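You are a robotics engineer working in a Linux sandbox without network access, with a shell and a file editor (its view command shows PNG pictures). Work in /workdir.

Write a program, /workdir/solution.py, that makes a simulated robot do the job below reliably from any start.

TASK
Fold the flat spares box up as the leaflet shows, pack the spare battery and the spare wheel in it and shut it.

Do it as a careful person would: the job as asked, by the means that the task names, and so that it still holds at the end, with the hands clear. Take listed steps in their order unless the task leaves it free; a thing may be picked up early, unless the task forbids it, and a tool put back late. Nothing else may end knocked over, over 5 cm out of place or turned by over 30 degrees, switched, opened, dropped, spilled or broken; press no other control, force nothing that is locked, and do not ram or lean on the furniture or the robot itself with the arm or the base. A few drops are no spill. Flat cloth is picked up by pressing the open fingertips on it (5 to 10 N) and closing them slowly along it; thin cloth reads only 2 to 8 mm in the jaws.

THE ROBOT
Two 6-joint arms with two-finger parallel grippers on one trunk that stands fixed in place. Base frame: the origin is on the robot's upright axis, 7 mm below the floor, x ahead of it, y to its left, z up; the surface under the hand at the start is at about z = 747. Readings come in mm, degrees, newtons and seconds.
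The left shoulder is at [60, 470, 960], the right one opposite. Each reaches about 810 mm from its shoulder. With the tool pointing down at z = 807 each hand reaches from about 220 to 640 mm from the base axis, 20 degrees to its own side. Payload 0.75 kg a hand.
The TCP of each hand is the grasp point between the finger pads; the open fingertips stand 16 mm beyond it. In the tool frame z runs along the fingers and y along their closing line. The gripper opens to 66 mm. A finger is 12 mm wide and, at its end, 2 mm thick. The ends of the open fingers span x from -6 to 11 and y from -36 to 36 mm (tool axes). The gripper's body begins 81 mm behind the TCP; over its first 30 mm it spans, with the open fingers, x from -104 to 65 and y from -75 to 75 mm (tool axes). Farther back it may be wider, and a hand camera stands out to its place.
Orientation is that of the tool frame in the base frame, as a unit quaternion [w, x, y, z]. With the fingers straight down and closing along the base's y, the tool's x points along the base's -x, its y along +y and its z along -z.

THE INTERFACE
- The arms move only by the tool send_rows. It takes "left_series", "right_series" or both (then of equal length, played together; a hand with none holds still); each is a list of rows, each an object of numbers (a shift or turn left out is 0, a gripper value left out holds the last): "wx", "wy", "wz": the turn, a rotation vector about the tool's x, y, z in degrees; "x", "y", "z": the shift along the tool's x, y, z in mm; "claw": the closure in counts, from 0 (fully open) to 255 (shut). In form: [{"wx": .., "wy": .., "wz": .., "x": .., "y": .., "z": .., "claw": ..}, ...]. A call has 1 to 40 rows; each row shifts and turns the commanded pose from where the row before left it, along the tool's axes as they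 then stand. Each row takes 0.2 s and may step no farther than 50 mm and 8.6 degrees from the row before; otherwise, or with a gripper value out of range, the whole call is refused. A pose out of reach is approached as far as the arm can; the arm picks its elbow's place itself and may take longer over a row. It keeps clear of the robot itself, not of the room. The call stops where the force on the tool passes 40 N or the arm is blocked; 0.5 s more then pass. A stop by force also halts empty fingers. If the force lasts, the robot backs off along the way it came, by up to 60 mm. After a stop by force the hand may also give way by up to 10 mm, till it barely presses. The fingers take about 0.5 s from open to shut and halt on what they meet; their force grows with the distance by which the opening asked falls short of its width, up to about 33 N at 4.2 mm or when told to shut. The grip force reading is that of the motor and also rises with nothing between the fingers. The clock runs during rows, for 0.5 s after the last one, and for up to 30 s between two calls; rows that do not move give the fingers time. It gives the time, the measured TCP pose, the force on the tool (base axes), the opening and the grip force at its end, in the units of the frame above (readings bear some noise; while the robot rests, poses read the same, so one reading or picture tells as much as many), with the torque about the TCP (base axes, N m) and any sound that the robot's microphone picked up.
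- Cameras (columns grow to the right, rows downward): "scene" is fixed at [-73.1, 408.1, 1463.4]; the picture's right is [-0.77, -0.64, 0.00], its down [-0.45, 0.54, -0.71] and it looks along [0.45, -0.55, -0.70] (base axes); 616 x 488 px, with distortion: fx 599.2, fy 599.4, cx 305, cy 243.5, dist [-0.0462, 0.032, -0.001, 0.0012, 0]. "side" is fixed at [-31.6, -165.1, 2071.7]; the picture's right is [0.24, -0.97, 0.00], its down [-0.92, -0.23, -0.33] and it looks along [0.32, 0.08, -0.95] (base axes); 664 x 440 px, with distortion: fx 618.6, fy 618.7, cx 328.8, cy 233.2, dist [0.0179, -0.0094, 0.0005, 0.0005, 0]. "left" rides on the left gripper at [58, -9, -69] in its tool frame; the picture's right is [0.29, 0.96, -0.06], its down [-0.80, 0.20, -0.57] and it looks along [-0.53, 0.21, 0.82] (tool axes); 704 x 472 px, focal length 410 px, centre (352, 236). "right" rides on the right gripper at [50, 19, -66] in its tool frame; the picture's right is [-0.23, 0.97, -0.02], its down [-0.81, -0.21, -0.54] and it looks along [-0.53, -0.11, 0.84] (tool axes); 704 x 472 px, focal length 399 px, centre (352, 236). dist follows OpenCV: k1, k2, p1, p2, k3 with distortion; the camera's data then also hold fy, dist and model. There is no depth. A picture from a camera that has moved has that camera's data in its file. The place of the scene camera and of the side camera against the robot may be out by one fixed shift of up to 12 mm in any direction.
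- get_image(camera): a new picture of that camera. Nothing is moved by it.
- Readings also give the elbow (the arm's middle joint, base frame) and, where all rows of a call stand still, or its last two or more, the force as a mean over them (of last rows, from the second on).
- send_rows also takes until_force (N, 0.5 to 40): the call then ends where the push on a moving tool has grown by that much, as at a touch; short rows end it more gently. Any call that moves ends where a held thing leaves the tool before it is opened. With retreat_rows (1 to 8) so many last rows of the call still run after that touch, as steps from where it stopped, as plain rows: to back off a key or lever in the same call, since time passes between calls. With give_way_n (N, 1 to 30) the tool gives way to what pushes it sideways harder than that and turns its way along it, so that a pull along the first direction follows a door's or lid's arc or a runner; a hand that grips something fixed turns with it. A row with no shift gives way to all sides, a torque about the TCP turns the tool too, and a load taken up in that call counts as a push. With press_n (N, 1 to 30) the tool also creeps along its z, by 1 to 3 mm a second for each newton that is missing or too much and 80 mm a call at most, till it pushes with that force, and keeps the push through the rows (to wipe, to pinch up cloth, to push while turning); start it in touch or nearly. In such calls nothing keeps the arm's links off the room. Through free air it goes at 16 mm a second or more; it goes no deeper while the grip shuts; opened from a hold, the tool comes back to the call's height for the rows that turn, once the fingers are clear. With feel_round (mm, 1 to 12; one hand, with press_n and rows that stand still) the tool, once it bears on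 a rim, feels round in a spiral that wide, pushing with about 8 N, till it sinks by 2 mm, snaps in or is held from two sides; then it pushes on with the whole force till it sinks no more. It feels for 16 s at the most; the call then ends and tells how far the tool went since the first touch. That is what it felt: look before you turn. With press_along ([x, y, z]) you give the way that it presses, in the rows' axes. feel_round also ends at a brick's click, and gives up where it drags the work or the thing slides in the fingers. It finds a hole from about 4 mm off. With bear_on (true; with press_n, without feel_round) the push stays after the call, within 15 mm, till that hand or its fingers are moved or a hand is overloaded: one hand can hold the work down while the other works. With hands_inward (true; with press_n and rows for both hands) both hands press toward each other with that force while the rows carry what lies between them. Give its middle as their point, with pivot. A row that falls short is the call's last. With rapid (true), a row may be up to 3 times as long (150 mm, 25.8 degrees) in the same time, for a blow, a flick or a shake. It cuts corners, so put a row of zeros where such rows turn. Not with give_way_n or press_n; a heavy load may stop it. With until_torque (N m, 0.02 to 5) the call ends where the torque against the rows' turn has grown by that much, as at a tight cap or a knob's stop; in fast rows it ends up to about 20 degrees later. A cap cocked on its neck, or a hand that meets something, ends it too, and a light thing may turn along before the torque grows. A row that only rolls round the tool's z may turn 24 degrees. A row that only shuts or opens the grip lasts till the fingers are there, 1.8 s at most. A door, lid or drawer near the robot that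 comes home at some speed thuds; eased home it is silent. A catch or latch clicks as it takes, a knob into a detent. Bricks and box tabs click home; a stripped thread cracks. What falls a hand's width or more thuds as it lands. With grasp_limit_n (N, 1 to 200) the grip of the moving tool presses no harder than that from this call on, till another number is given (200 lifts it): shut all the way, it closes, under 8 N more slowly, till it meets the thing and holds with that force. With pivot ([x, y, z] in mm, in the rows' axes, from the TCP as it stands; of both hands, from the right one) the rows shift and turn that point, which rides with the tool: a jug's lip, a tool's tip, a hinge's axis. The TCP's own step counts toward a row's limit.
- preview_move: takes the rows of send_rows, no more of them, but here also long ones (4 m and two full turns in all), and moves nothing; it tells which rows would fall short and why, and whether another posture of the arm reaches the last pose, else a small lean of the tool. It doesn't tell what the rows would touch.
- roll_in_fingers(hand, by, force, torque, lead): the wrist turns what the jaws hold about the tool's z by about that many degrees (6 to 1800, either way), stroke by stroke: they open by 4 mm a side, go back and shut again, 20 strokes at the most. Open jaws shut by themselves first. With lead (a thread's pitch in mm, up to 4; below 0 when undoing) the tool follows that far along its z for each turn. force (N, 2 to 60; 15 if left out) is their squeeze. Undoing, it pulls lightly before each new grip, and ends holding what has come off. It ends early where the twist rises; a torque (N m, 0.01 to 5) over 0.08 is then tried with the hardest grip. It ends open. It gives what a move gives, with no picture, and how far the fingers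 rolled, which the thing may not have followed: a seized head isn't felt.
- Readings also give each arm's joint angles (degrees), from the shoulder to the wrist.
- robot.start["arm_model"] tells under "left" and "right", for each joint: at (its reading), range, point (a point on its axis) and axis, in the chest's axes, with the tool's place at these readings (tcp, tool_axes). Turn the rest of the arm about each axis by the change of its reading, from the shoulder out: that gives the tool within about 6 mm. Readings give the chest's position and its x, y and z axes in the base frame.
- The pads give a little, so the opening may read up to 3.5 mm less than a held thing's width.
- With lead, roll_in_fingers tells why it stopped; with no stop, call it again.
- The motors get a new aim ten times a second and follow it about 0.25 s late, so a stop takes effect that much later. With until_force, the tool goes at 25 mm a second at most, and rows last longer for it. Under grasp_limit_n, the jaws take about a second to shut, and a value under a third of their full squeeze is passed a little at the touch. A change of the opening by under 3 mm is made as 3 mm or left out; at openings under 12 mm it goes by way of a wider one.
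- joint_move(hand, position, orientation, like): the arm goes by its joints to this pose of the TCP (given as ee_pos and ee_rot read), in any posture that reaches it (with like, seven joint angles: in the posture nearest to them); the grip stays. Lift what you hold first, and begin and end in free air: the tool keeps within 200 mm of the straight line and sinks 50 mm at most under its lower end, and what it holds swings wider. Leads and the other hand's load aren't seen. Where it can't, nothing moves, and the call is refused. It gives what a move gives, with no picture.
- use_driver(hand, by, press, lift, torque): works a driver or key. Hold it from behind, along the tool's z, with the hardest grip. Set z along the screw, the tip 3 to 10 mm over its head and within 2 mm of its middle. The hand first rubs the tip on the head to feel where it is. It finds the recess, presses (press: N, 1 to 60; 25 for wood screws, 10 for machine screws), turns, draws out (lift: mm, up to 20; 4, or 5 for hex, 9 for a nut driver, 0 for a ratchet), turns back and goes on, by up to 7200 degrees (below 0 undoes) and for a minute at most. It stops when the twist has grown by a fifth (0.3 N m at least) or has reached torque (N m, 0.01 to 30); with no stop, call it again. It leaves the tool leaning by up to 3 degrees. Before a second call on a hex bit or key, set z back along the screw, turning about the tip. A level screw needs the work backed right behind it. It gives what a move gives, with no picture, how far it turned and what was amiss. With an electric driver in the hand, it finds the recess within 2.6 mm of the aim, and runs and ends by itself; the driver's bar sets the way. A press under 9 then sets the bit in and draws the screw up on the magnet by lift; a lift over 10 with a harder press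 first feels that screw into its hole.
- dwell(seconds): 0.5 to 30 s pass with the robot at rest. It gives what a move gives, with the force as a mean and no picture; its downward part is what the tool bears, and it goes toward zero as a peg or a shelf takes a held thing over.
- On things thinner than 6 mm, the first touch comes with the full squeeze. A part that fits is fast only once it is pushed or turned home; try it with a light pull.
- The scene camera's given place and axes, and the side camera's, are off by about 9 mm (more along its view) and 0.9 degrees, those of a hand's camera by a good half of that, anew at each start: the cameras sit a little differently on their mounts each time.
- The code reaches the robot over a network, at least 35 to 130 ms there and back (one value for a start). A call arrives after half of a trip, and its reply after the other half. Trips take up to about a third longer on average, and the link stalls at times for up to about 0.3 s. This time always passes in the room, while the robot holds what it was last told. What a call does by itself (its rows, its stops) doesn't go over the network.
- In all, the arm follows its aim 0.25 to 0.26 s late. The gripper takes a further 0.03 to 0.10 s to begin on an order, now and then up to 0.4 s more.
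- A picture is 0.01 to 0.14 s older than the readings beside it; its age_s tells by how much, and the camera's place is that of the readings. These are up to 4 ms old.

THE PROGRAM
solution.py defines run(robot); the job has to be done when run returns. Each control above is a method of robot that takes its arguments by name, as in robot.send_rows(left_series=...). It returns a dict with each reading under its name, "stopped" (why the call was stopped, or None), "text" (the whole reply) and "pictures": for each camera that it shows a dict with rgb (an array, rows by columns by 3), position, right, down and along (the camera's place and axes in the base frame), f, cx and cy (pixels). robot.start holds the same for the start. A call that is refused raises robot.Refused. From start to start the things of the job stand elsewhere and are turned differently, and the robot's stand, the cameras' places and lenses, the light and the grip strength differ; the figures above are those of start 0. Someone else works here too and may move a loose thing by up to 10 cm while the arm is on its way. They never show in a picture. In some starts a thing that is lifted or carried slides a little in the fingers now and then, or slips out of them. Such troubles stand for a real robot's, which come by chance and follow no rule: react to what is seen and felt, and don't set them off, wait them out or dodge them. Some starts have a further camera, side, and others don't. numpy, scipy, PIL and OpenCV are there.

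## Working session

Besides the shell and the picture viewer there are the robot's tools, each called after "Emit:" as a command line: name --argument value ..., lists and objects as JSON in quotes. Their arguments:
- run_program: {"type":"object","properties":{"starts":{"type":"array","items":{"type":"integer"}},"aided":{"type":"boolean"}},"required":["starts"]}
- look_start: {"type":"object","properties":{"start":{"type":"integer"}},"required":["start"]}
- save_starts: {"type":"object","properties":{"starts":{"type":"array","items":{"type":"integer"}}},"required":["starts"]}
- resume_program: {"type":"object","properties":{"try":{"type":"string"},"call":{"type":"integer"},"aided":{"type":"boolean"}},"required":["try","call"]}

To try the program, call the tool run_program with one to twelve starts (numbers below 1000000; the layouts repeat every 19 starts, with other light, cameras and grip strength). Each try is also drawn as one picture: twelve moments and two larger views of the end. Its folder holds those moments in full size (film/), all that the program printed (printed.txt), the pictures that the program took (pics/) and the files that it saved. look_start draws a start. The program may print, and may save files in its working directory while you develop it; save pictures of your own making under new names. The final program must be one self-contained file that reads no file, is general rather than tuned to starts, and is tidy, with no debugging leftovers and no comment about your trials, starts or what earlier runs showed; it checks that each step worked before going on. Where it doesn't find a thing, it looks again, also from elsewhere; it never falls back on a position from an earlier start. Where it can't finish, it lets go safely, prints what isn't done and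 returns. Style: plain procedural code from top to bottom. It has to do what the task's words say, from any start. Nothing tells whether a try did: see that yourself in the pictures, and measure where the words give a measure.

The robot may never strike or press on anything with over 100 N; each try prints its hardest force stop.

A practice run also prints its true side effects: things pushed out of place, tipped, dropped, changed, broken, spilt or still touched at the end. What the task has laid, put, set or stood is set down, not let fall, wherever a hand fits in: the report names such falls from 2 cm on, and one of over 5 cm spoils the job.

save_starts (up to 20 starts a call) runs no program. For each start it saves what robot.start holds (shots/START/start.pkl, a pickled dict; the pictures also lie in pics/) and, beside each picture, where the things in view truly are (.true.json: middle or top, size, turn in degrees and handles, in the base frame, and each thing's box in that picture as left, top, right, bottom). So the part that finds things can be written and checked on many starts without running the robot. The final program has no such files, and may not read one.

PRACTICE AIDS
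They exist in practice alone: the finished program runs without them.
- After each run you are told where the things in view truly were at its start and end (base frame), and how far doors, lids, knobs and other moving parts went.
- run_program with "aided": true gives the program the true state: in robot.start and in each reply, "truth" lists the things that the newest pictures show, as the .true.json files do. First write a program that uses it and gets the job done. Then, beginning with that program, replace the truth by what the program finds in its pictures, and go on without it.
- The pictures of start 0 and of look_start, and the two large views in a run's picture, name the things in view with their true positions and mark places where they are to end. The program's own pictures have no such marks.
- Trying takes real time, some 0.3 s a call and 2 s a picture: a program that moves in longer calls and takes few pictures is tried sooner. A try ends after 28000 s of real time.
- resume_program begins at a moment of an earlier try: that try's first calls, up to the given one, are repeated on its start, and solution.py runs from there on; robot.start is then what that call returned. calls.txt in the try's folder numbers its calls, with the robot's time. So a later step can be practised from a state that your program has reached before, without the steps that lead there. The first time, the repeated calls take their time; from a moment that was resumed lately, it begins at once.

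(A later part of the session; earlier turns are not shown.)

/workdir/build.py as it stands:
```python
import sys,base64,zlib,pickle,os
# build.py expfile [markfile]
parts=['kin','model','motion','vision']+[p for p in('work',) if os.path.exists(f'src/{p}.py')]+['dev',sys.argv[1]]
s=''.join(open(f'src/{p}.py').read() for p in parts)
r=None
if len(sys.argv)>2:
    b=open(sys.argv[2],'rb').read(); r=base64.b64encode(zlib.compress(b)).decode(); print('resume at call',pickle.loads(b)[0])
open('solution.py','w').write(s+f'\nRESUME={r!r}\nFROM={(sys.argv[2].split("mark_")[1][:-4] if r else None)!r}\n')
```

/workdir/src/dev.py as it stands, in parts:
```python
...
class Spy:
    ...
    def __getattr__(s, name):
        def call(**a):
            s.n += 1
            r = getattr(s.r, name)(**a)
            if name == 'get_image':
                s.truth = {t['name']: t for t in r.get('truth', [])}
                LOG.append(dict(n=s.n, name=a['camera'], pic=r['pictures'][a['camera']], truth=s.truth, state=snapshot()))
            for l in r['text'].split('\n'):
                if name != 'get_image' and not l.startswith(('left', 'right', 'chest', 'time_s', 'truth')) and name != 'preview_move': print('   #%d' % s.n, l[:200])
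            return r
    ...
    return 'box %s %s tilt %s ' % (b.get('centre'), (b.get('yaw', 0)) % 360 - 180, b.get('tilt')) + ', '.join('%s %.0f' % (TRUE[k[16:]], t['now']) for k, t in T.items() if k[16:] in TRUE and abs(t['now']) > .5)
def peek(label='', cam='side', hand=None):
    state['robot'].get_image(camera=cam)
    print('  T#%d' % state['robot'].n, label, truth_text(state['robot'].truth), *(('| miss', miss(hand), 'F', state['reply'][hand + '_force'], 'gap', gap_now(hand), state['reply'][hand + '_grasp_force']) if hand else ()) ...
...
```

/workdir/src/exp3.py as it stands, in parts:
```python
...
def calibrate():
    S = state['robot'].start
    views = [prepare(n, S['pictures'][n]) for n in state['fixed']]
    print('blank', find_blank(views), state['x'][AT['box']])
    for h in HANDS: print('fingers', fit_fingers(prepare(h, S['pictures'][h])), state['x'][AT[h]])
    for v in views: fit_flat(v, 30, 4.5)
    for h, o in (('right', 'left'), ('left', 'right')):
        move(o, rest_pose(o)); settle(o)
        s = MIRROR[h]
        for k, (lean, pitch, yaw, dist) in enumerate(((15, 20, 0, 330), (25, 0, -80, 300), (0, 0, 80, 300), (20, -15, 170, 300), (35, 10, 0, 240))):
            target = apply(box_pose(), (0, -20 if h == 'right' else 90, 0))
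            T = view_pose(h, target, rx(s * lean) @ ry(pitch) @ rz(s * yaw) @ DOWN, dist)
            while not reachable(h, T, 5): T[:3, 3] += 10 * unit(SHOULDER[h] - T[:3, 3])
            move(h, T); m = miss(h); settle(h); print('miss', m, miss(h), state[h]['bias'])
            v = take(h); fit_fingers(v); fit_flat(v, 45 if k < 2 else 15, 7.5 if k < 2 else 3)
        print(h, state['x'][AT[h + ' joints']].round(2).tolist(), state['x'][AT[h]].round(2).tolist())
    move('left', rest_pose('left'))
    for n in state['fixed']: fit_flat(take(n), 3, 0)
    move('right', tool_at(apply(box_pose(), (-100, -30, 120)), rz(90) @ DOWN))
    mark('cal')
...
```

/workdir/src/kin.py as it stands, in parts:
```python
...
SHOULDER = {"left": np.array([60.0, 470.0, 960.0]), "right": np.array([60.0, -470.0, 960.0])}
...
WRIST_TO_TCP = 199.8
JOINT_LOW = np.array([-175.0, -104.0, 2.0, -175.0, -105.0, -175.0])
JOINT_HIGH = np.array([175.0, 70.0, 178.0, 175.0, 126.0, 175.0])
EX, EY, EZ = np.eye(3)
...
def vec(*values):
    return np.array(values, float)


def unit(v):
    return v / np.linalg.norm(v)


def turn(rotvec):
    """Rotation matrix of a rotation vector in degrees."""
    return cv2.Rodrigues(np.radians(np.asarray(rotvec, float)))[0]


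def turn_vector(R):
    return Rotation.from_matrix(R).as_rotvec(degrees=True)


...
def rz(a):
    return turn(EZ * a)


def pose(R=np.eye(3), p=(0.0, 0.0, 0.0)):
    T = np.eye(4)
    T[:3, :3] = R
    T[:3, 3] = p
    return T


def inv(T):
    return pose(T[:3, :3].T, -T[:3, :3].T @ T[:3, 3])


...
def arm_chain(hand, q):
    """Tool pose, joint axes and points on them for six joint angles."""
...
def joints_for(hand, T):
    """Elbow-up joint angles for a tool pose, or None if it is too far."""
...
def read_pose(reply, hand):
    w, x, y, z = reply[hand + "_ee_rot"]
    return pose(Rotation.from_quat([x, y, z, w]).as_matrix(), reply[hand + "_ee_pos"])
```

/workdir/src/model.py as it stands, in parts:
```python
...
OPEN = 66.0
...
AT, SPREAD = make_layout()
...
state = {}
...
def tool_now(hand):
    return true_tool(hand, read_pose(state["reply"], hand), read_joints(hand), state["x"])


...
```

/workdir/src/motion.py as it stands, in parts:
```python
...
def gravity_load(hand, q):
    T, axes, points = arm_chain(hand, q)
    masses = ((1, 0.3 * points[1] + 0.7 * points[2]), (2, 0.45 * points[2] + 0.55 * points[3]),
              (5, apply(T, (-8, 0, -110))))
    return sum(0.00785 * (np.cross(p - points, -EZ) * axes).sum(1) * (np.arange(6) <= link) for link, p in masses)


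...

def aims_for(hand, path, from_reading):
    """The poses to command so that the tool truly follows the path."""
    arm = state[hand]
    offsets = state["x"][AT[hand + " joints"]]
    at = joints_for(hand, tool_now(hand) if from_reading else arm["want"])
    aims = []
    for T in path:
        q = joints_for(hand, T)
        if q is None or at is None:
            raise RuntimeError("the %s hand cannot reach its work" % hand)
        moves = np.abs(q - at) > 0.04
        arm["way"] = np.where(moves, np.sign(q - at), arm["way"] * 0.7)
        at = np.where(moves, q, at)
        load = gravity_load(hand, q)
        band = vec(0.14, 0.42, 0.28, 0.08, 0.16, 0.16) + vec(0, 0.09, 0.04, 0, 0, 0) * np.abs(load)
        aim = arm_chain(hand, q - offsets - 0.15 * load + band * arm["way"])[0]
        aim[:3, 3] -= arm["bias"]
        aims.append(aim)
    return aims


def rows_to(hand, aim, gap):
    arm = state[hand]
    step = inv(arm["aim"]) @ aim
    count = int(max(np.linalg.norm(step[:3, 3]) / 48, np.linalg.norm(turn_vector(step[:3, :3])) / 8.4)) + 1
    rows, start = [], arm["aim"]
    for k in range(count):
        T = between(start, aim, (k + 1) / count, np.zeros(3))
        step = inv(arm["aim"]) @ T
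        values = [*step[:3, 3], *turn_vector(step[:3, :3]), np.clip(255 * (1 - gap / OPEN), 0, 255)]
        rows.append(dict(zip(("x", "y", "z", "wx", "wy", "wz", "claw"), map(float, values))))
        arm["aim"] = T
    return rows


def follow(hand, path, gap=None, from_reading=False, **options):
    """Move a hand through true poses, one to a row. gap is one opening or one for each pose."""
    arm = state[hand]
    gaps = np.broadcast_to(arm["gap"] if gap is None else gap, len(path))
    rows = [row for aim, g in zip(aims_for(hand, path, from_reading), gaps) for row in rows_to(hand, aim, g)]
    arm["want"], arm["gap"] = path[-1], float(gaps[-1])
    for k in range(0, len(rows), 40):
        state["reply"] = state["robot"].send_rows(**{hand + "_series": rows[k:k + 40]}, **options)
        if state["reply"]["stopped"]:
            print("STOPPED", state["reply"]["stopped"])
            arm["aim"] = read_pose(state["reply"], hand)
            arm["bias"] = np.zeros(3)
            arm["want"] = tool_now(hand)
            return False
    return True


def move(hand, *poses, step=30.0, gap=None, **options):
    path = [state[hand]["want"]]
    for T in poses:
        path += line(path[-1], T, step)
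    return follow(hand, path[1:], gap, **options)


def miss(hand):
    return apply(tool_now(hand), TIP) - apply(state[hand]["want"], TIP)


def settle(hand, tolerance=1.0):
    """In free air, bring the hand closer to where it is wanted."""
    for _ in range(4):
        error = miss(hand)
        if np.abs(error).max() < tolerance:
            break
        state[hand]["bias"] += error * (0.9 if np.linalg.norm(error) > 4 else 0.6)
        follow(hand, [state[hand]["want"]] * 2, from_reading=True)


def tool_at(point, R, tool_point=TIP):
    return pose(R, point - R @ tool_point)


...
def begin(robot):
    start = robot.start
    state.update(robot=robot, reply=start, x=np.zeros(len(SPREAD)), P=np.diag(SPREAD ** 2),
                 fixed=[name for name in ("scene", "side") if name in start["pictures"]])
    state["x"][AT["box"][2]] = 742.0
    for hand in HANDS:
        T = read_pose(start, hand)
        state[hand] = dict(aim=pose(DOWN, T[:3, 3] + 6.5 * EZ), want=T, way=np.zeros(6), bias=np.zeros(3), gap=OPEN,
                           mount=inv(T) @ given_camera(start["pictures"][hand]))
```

View /workdir/pics/a.png

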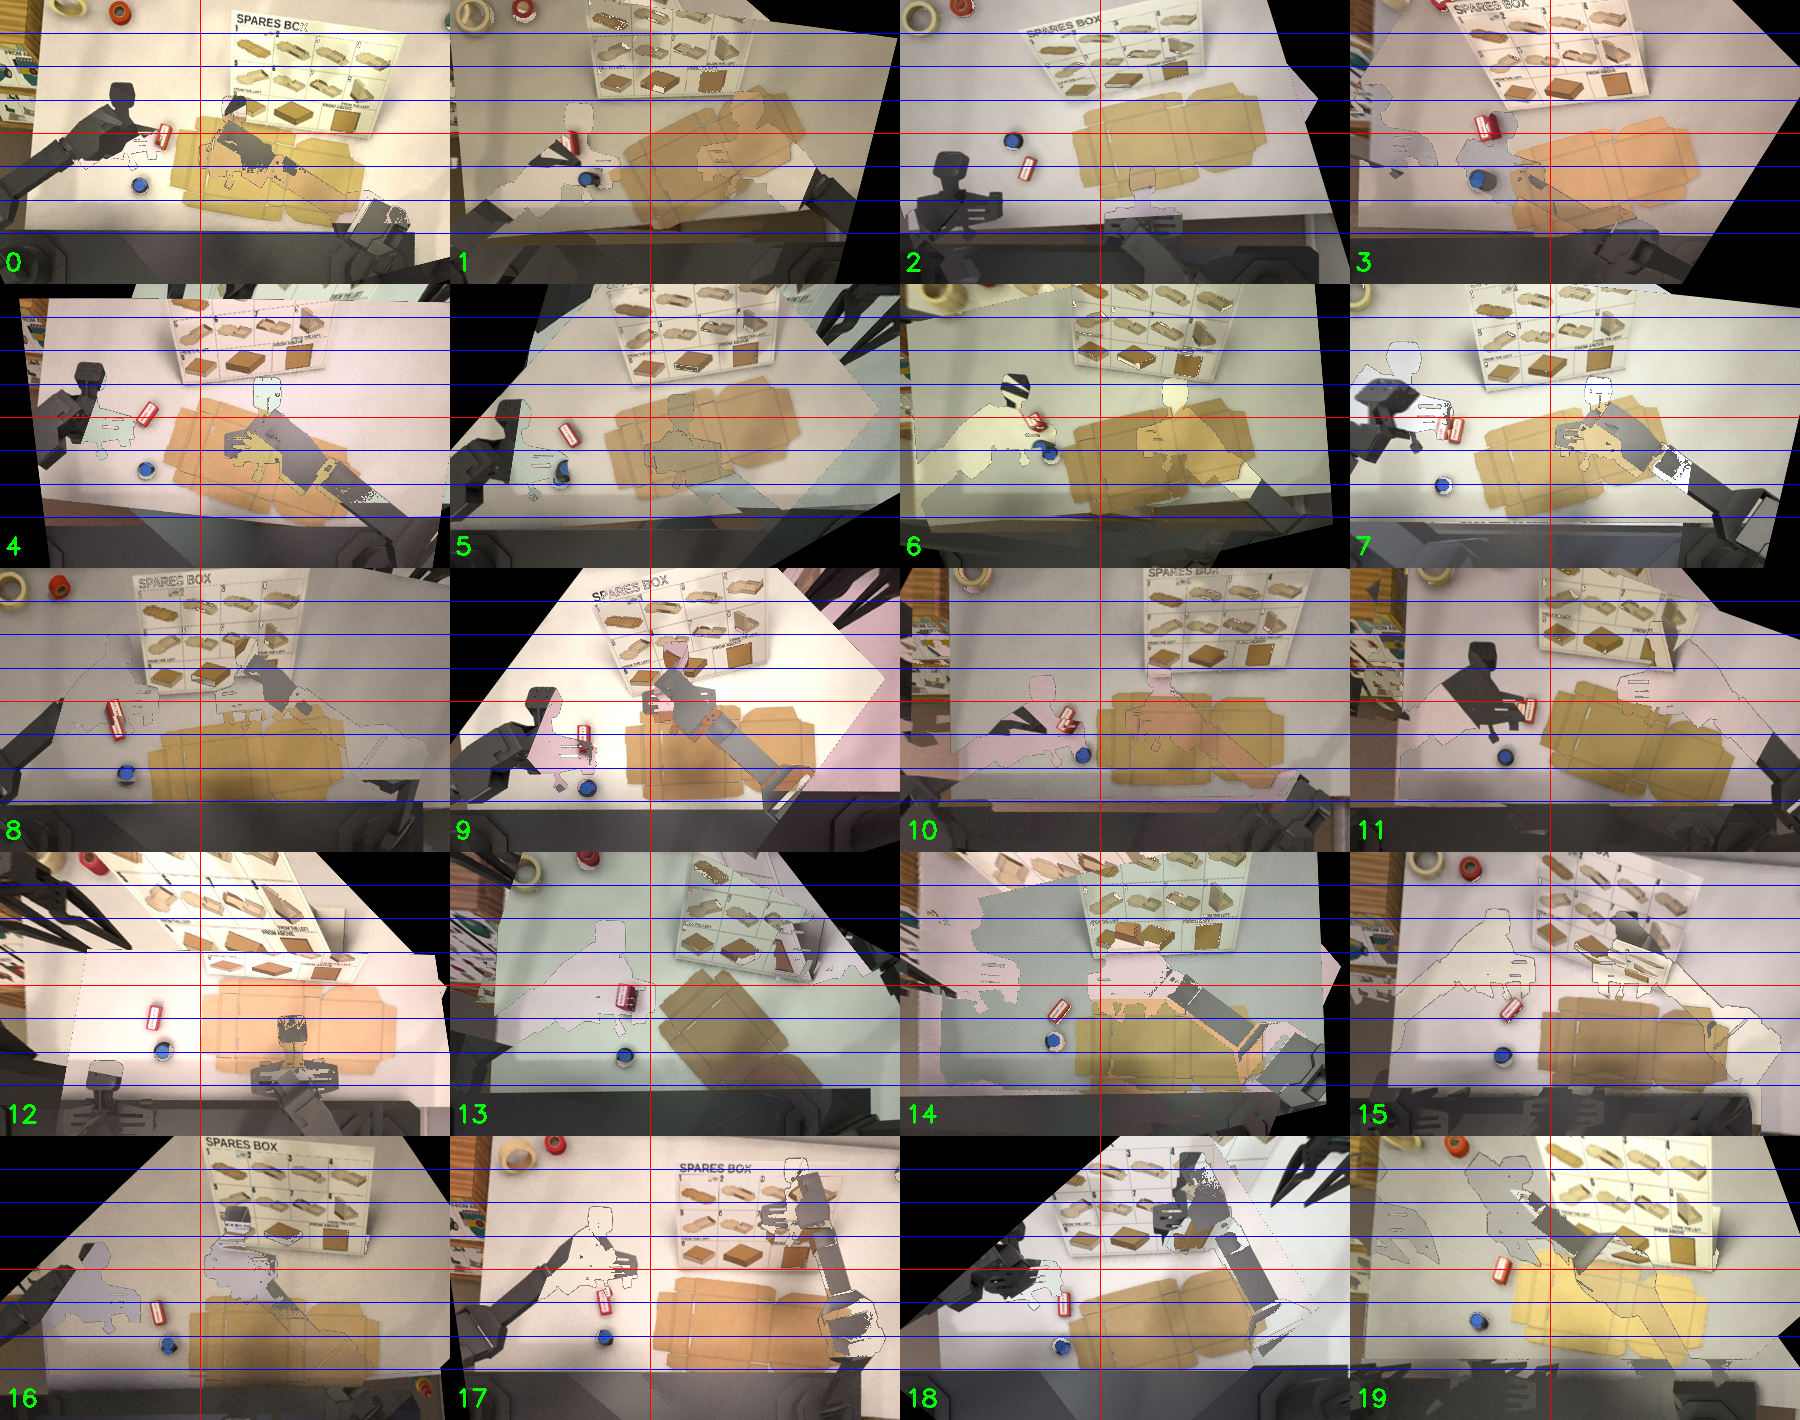

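```bash
cd /workdir; python3 - <<'E'
s=open('src/motion.py').read()
a=s.index('def aims_for');b=s.index('def rows_to')
s=s[:a]+'''def aim_for(hand, q):
    arm = state[hand]
    load = gravity_load(hand, q)
    band = vec(0.14, 0.42, 0.28, 0.08, 0.16, 0.16) + vec(0, 0.09, 0.04, 0, 0, 0) * np.abs(load)
    band[:3] += arm["trim"][:3]
    return arm_chain(hand, q - state["x"][AT[hand + " joints"]] - (0.15 + arm["trim"][3]) * load + band * arm["way"])[0]


def aims_for(hand, path, from_reading):
    """The poses to command so that the tool truly follows the path."""
    arm = state[hand]
    at = joints_for(hand, tool_now(hand) if from_reading else arm["want"])
    aims = []
    for T in path:
        q = joints_for(hand, T)
        if q is None or at is None:
            raise RuntimeError("the %s hand cannot reach its work" % hand)
        moves = np.abs(q - at) > 0.04
        arm["way"] = np.where(moves, np.sign(q - at), arm["way"])
        at = np.where(moves, q, at)
        aims.append(aim_for(hand, q))
    return aims


'''+s[b:]
a=s.index('        if state["reply"]["stopped"]:');b=s.index('def move(')
s=s[:a]+'''        if state["reply"]["stopped"] or "out of reach" in state["reply"]["text"]:
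            print("STOPPED", state["reply"]["stopped"])
            arm.update(aim=read_pose(state["reply"], hand), want=tool_now(hand))
            arm["doubt"] += np.diag([8.0] * 3 + [1.0] * 3 + [0.0] * 4) ** 2
            return False
    return True


'''+s[b:]
a=s.index('def settle');b=s.index('def tool_at')
s=s[:a]+'''def learn(hand):
    """From where the hand came to rest in free air, correct what is known of its command, dead bands and sag."""
    arm, T = state[hand], tool_now(hand)
    q = joints_for(hand, arm["want"])
    _, axes, points = arm_chain(hand, q)
    J = np.vstack([np.radians(np.cross(axes, T[:3, 3] - points)).T, axes.T])
    error = np.r_[T[:3, 3] - arm["want"][:3, 3], turn_vector(T[:3, :3] @ arm["want"][:3, :3].T)]
    H = np.c_[np.eye(6), -(J * arm["way"])[:, :3], J @ gravity_load(hand, q)]
    P = arm["doubt"] + np.diag([0.5] * 3 + [0.05] * 3 + [0.005, 0.02, 0.01, 0.002]) ** 2
    gain = P @ H.T @ np.linalg.inv(H @ P @ H.T + np.diag([0.7] * 3 + [0.2] * 3) ** 2)
    change = gain @ error
    arm["doubt"] = P - gain @ H @ P
    arm["aim"] = pose(turn(change[3:6]) @ arm["aim"][:3, :3], arm["aim"][:3, 3] + change[:3])
    arm["trim"] = np.clip(arm["trim"] + change[6:], [-0.1, -0.4, -0.3, -0.06], [0.15, 0.4, 0.3, 0.06])


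def settle(hand, tolerance=1.0):
    """In free air, bring the hand closer to where it is wanted."""
    for _ in range(4):
        learn(hand)
        if np.abs(miss(hand)).max() < tolerance:
            break
        follow(hand, [state[hand]["want"]] * 2, from_reading=True)


'''+s[b:]
s=s.replace('''bias=np.zeros(3), gap=OPEN,
''','''trim=np.zeros(4), gap=OPEN,
                           doubt=np.diag([2.0] * 3 + [0.2] * 3 + [0.03, 0.15, 0.08, 0.02]) ** 2,
''')
open('src/motion.py','w').write(s)
s=open('src/dev.py').read()
s=s.replace("""            if name == 'get_image':
                s.truth = {t['name']: t for t in r.get('truth', [])}
""","""            if 'truth' in r: s.truth = {t['name']: t for t in r['truth']}
            if name == 'get_image':
""").replace("not l.startswith(('left', 'right', 'chest', 'time_s', 'truth'))","not l.startswith(('left_', 'right_', 'left joints', 'right joints', 'chest', 'time_s', 'truth'))").replace("""cam='side', hand=None):
    state['robot'].get_image(camera=cam)""","""hand=None, cam=None):
    if cam: state['robot'].get_image(camera=cam)""")
open('src/dev.py','w').write(s)
s=open('src/kin.py').read()
s=s.replace("[-175.0, -104.0, 2.0,","[-175.0, -30.0, 27.0,")
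open('src/kin.py','w').write(s)
s=open('src/exp3.py').read()
s=s.replace("(20, -15, 170, 300)","(20, -25, 150, 280)").replace("""T[:3, 3] += 10 * unit(SHOULDER[h] - T[:3, 3])""","T[:3, 3] -= 10 * s * EY").replace("state[h]['bias'])","state[h]['trim'].round(2).tolist())").replace("rz(s * yaw)","rz(-s * yaw)").replace("(25, 0, -80, 300), (0, 0, 80, 300), (20, -25, 150, 280), (35, 10, 0, 240)","(25, 0, 80, 300), (35, 10, 0, 240), (20, -25, -150, 280), (0, 0, -80, 300)")
open('src/exp3.py','w').write(s)
E
python3 build.py exp3
```

```text
(no output)
```

Emit:
run_program --starts '[10]' --aided true

```text
start 10: the program ran to its end; ended at 98 s after 87 calls; force stops 0; side effects: the hand isn't clear of pit box; picture: runs/006_start10/film.png
truly, at the start (base frame, mm): flat spares box middle [390.0, -187.0, 735.0], turned 179.0 degrees; spare battery middle [449.0, 105.0, 743.0], turned -31.0 degrees; flat spares box inside top [390.0, -189.0, 737.0], turned 179.0 degrees; spare wheel middle [343.0, 54.0, 743.0], turned -85.0 degrees; flat spares box right side middle [274.0, -185.0, 735.0], turned to 0.0 degrees (shut 90.0, open 0.0); flat spares box right front ear middle [276.0, -63.0, 735.0], turned to -0.0 degrees (shut 90.0, open 0.0); flat spares box front wall middle [392.0, -66.0, 735.0], turned to -0.0 degrees (shut 90.0, open 0.0); flat spares box wall top middle [392.0, -39.0, 735.0], turned to -0.0 degrees (shut 90.0, open 0.0); flat spares box right back ear middle [272.0, -305.0, 735.0], turned to 0.0 degrees (shut 90.0, open 0.0); flat spares box back wall middle [388.0, -308.0, 735.0], turned to -0.0 degrees (shut 90.0, open 0.0); flat spares box inner wall middle [392.0, -12.0, 735.0], turned to 0.0 degrees (shut 90.0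, open 0.0); flat spares box left side middle [505.0, -189.0, 735.0], turned to 0.0 degrees (shut 90.0, open 0.0); flat spares box left front ear middle [507.0, -66.0, 735.0], turned to -0.0 degrees (shut 90.0, open 0.0); flat spares box left back ear middle [503.0, -309.0, 735.0], turned to 0.0 degrees (shut 90.0, open 0.0); flat spares box right lid wing middle [280.0, -425.0, 735.0], turned to 0.0 degrees (shut 90.0, open 0.0); flat spares box lid middle [386.0, -423.0, 735.0], turned to 0.0 degrees (shut 90.0, open 0.0)
truly, at the end (base frame, mm): flat spares box middle [393.0, -183.0, 736.0], turned 179.0 degrees; spare battery middle [449.0, 105.0, 743.0], turned -31.0 degrees; flat spares box inside top [393.0, -185.0, 737.0], turned 179.0 degrees; spare wheel middle [343.0, 54.0, 743.0], turned -85.0 degrees; flat spares box right side middle [277.0, -182.0, 736.0], turned to 0.0 degrees (shut 90.0, open 0.0); flat spares box front wall middle [395.0, -63.0, 736.0], turned to 0.0 degrees (shut 90.0, open 0.0); flat spares box back wall middle [391.0, -304.0, 735.0], turned to -0.0 degrees (shut 90.0, open 0.0); flat spares box left side middle [509.0, -185.0, 736.0], turned to 0.0 degrees (shut 90.0, open 0.0); flat spares box wall top middle [395.0, -35.0, 736.0], turned to -0.0 degrees (shut 90.0, open 0.0); flat spares box right back ear middle [276.0, -302.0, 736.0], turned to 0.1 degrees (shut 90.0, open 0.0); flat spares box right front ear middle [279.0, -59.0, 736.0], turned to 0.0 degrees (shut 90.0, open 0.0); flat spares box left back ear middle [507.0, -305.0, 736.0], turned to 0.0 degrees (shut 90.0, open 0.0); flat spares box left front ear middle [510.0, -63.0, 736.0], turned to 0.0 degrees (shut 90.0, open 0.0); flat spares box inner wall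 middle [395.0, -8.0, 736.0], turned to -0.0 degrees (shut 90.0, open 0.0); flat spares box lid middle [390.0, -420.0, 735.0], turned to 0.0 degrees (shut 90.0, open 0.0); flat spares box right lid wing middle [284.0, -422.0, 736.0], turned to 0.0 degrees (shut 90.0, open 0.0)
truly, parts that move: flat spares box right side turns from 90 (shut) to 0 (open) degrees: 0 at the start, 0 to 0 on the way, 0 at the end; flat spares box right front ear turns from 90 (shut) to 0 (open) degrees: -0 at the start, -0 to -0 on the way, 0 at the end; flat spares box front wall turns from 90 (shut) to 0 (open) degrees: -0 at the start, -0 to -0 on the way, 0 at the end; flat spares box wall top turns from 90 (shut) to 0 (open) degrees: -0 at the start, -0 to -0 on the way, -0 at the end; flat spares box right back ear turns from 90 (shut) to 0 (open) degrees: 0 at the start, 0 to 0.1 on the way, 0.1 at the end; flat spares box back wall turns from 90 (shut) to 0 (open) degrees: -0 at the start, -0 to -0 on the way, -0 at the end; flat spares box inner wall turns from 90 (shut) to 0 (open) degrees: 0 at the start, 0 to 0 on the way, -0 at the end; flat spares box left side turns from 90 (shut) to 0 (open) degrees: 0 at the start, 0 to 0 on the way, 0 at the end
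```

```bash
cd /workdir; cat $(ls -d runs/* | tail -1)/out.txt
```

```text
blank 0.9152829 [ 380. -200.  742.    0.]
fingers 0.8877551020408163 [-0.1 -0.4  0.1 -7.9 -5.6  2.5]
fingers 0.9215686274509803 [-0.  -0.   0.3  0.7  1.1 -1.6]
fit scene 468 557 [ -3.  -12.    0.   -1.5] [ 382.1 -204.7  747.3   -1.2] [0. 0. 0. 0. 0. 0.]
fit side 387 557 [ 6. 21.  0.  0.] [ 386.5 -198.6  741.5   -1. ] [0. 0. 0. 0. 0. 0.]
miss [ 1.1 -3.2  1.4] [-0.4  0.5  0.5] [-0.0, 0.08, -0.03, -0.01]
fit right 266 292 [ 0.  -9.   0.  -1.5] [ 387.9 -186.6  736.7   -0.9] [-0.  0. -0.  0. -0. -0.]
miss [ 0.1  2.3 -0.1] [-0.3  0.3 -0.1] [-0.01, 0.08, -0.01, -0.02]
fit right 141 143 [3. 0. 0. 0.] [ 388.6 -188.   734.7   -0.8] [-0.  -0.   0.   0.   0.  -0.1]
miss [ 0.7 -0.  -0.2] [ 0.7 -0.  -0.2] [-0.01, 0.08, -0.01, -0.02]
fit right 175 196 [ 3. -3.  0.  0.] [ 388.4 -188.3  733.9   -0.8] [-0.  -0.   0.1  0.1  0.1  0. ]
miss [ 0.8  0.1 -0.3] [ 0.8  0.1 -0.3] [-0.01, 0.08, -0.01, -0.02]
fit right 235 264 [0. 0. 0. 0.] [ 387.7 -187.   733.3   -0.9] [-0.  -0.  -0.   0.2  0.1 -0. ]
miss [ 0.4 -1.1 -0.8] [ 0.3 -0.7 -0.3] [0.0, 0.03, -0.01, -0.02]
fit right 271 300 [0. 0. 0. 0.] [ 387.5 -187.2  733.4   -0.8] [-0.   0.  -0.   0.1  0.1  0.1]
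right [-0.5, -0.12, 0.26, 1.19, 0.42, -3.16] [-0.05, -0.08, 0.26, 0.67, 1.13, -1.58]
miss [ 4.2  0.4 -2.2] [-0.5  0.4  0.1] [0.03, 0.13, 0.02, 0.01]
fit left 212 216 [-3.  6.  0. -3.] [ 389.5 -189.3  733.5   -1.2] [ 0. -0. -0.  0.  0.  0.]
miss [-2.2  0.2  0.9] [-0.9  0.1  0.1] [0.04, 0.18, 0.04, 0.01]
fit left 205 209 [3.  0.  0.  1.5] [ 389.5 -189.4  733.5   -1.2] [-0.  -0.  -0.   0.   0.  -0.1]
miss [ 0.5  1.3 -1.7] [-1. -1. -0.] [0.02, 0.14, -0.0, 0.01]
fit left 277 281 [0. 6. 0. 0.] [ 389.4 -189.4  733.8   -1.2] [0.1 0.  0.  0.  0.1 0.2]
miss [-0.3  0.5  0.2] [-0.3  0.5  0.2] [0.02, 0.14, -0.01, 0.01]
fit left 370 375 [0. 6. 0. 0.] [ 389.4 -189.9  733.9   -1.1] [-0.  -0.1 -0.1  0.   0.2 -0.2]
miss [ 0.2  0.1 -0.4] [ 0.2  0.1 -0.4] [0.03, 0.14, -0.01, 0.01]
fit left 307 313 [-3.  0.  0.  0.] [ 389.3 -189.8  733.8   -1.1] [-0.   0.   0.1 -0.1  0.1 -0. ]
left [0.03, 0.13, -0.45, 1.1, -0.35, 2.66] [-0.03, -0.57, 0.06, -7.91, -5.58, 2.42]
fit scene 390 557 [0. 0. 0. 0.] [ 389.3 -189.8  733.8   -1.1] [0. 0. 0. 0. 0. 0.]
fit side 412 557 [0. 0. 0. 0.] [ 389.3 -189.8  733.8   -1.1] [0. 0. 0. 0. 0. 0.]
MARK cal 45 t 76.2
8 [-2.1 -0.1  8.6] [-0.3, -1.0, 3.8]
5 [-2.9 -0.2  5.2] [0.4, 0.7, 3.6]
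3 [-3.1 -0.4  3.3] [-1.8, -3.4, 6.2]
1 [-3.  -0.3  3.3] [-5.2, -4.6, 9.2]
-2 [-2.6 -0.1  3.2] [-6.3, -5.7, 14.4]
-5 [-2.5 -0.1  3.1] [-8.6, -8.1, 20.4]
-8 [-1.9  0.4  3.1] [-12.4, -12.8, 25.2]
-12 [1.2 3.3 3.2] [-14.2, -13.1, 32.2]
-8 [1.9 4.1 3.7] [7.0, 4.5, 7.6]
-4 [1.9 3.9 3.8] [8.3, 6.6, 2.7]
0 [-0.   3.   3.7] [8.7, 6.2, -4.2]
3 [-2.2  1.7  3.5] [6.2, 5.7, -5.9]
6 [-3.6  0.4  5.4] [4.1, 3.1, -6.1]
15 [-3.8  0.4 14.4] [3.4, 3.0, -6.5]
270 0 every row is in reach
270 90 every row is in reach
270 180 every row is in reach
255 0 every row is in reach
255 90 every row is in reach
255 180 every row is in reach
240 0 every row is in reach
240 90 right hand would fall short: row 1 (row 1: the arm would meet the robot's body; short by 14.0 mm and 0.0 degrees; no clear posture reaches the last pose from here; it does with the tool turned by [-11.0, 11.0, 0.0] degrees about the base axes)
240 180 every row is in reach
225 0 right hand would fall short: row 1 (row 1: the arm would meet the robot's body; short by 12.0 mm and 6.0 degrees; no clear posture reaches the last pose from here; it does with the tool turned by [-11.0, 11.0, 0.0] degrees about the base axes)
225 90 right hand would fall short: row 1 (row 1: the arm would meet the robot's body; short by 30.0 mm and 1.0 degrees; no clear posture reaches the last pose from here; it does with the tool turned by [0.0, 15.0, 0.0] degrees about the base axes)
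225 180 every row is in reach
210 0 right hand would fall short: row 1 (row 1: the arm would meet the robot's body; short by 27.0 mm and 13.0 degrees; no clear posture reaches the last pose from here; it does with the tool turned by [0.0, 15.0, 0.0] degrees about the base axes)
210 90 right hand would fall short: row 1 (row 1: the arm would meet the robot's body; short by 44.0 mm and 1.0 degrees; no clear posture reaches the last pose from here)
210 180 every row is in reach
195 0 right hand would fall short: row 1 (row 1: the arm would meet the robot's body; short by 42.0 mm and 18.0 degrees; no clear posture reaches the last pose from here; it does with the tool turned by [0.0, 15.0, 0.0] degrees about the base axes)
195 90 right hand would fall short: row 1 (row 1: the arm would meet the robot's body; short by 59.0 mm and 1.0 degrees; no clear posture reaches the last pose from here)
195 180 right hand would fall short: row 1 (row 1: the arm would meet the robot's body; short by 26.0 mm and 11.0 degrees; no clear posture reaches the last pose from here; it does with the tool turned by [-21.0, 21.0, 0.0] degrees about the base axes)
180 0 right hand would fall short: row 1 (row 1: the arm would meet the robot's body; short by 54.0 mm and 22.0 degrees; no clear posture reaches the last pose from here)
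180 90 right hand would fall short: row 1 (row 1: the arm would meet the robot's body; short by 69.0 mm and 1.0 degrees; no clear posture reaches the last pose from here)
180 180 right hand would fall short: row 1 (row 1: the arm would meet the robot's body; short by 50.0 mm and 21.0 degrees; no clear posture reaches the last pose from here)
165 0 right hand would fall short: row 1 (row 1: the arm would meet the robot's body; short by 68.0 mm and 26.0 degrees; no clear posture reaches the last pose from here)
165 90 right hand would fall short: row 1 (row 1: the arm would meet the robot's body; short by 77.0 mm and 1.0 degrees; no clear posture reaches the last pose from here)
165 180 right hand would fall short: row 1 (row 1: the arm would meet the robot's body; short by 70.0 mm and 27.0 degrees; no clear posture reaches the last pose from here)
```

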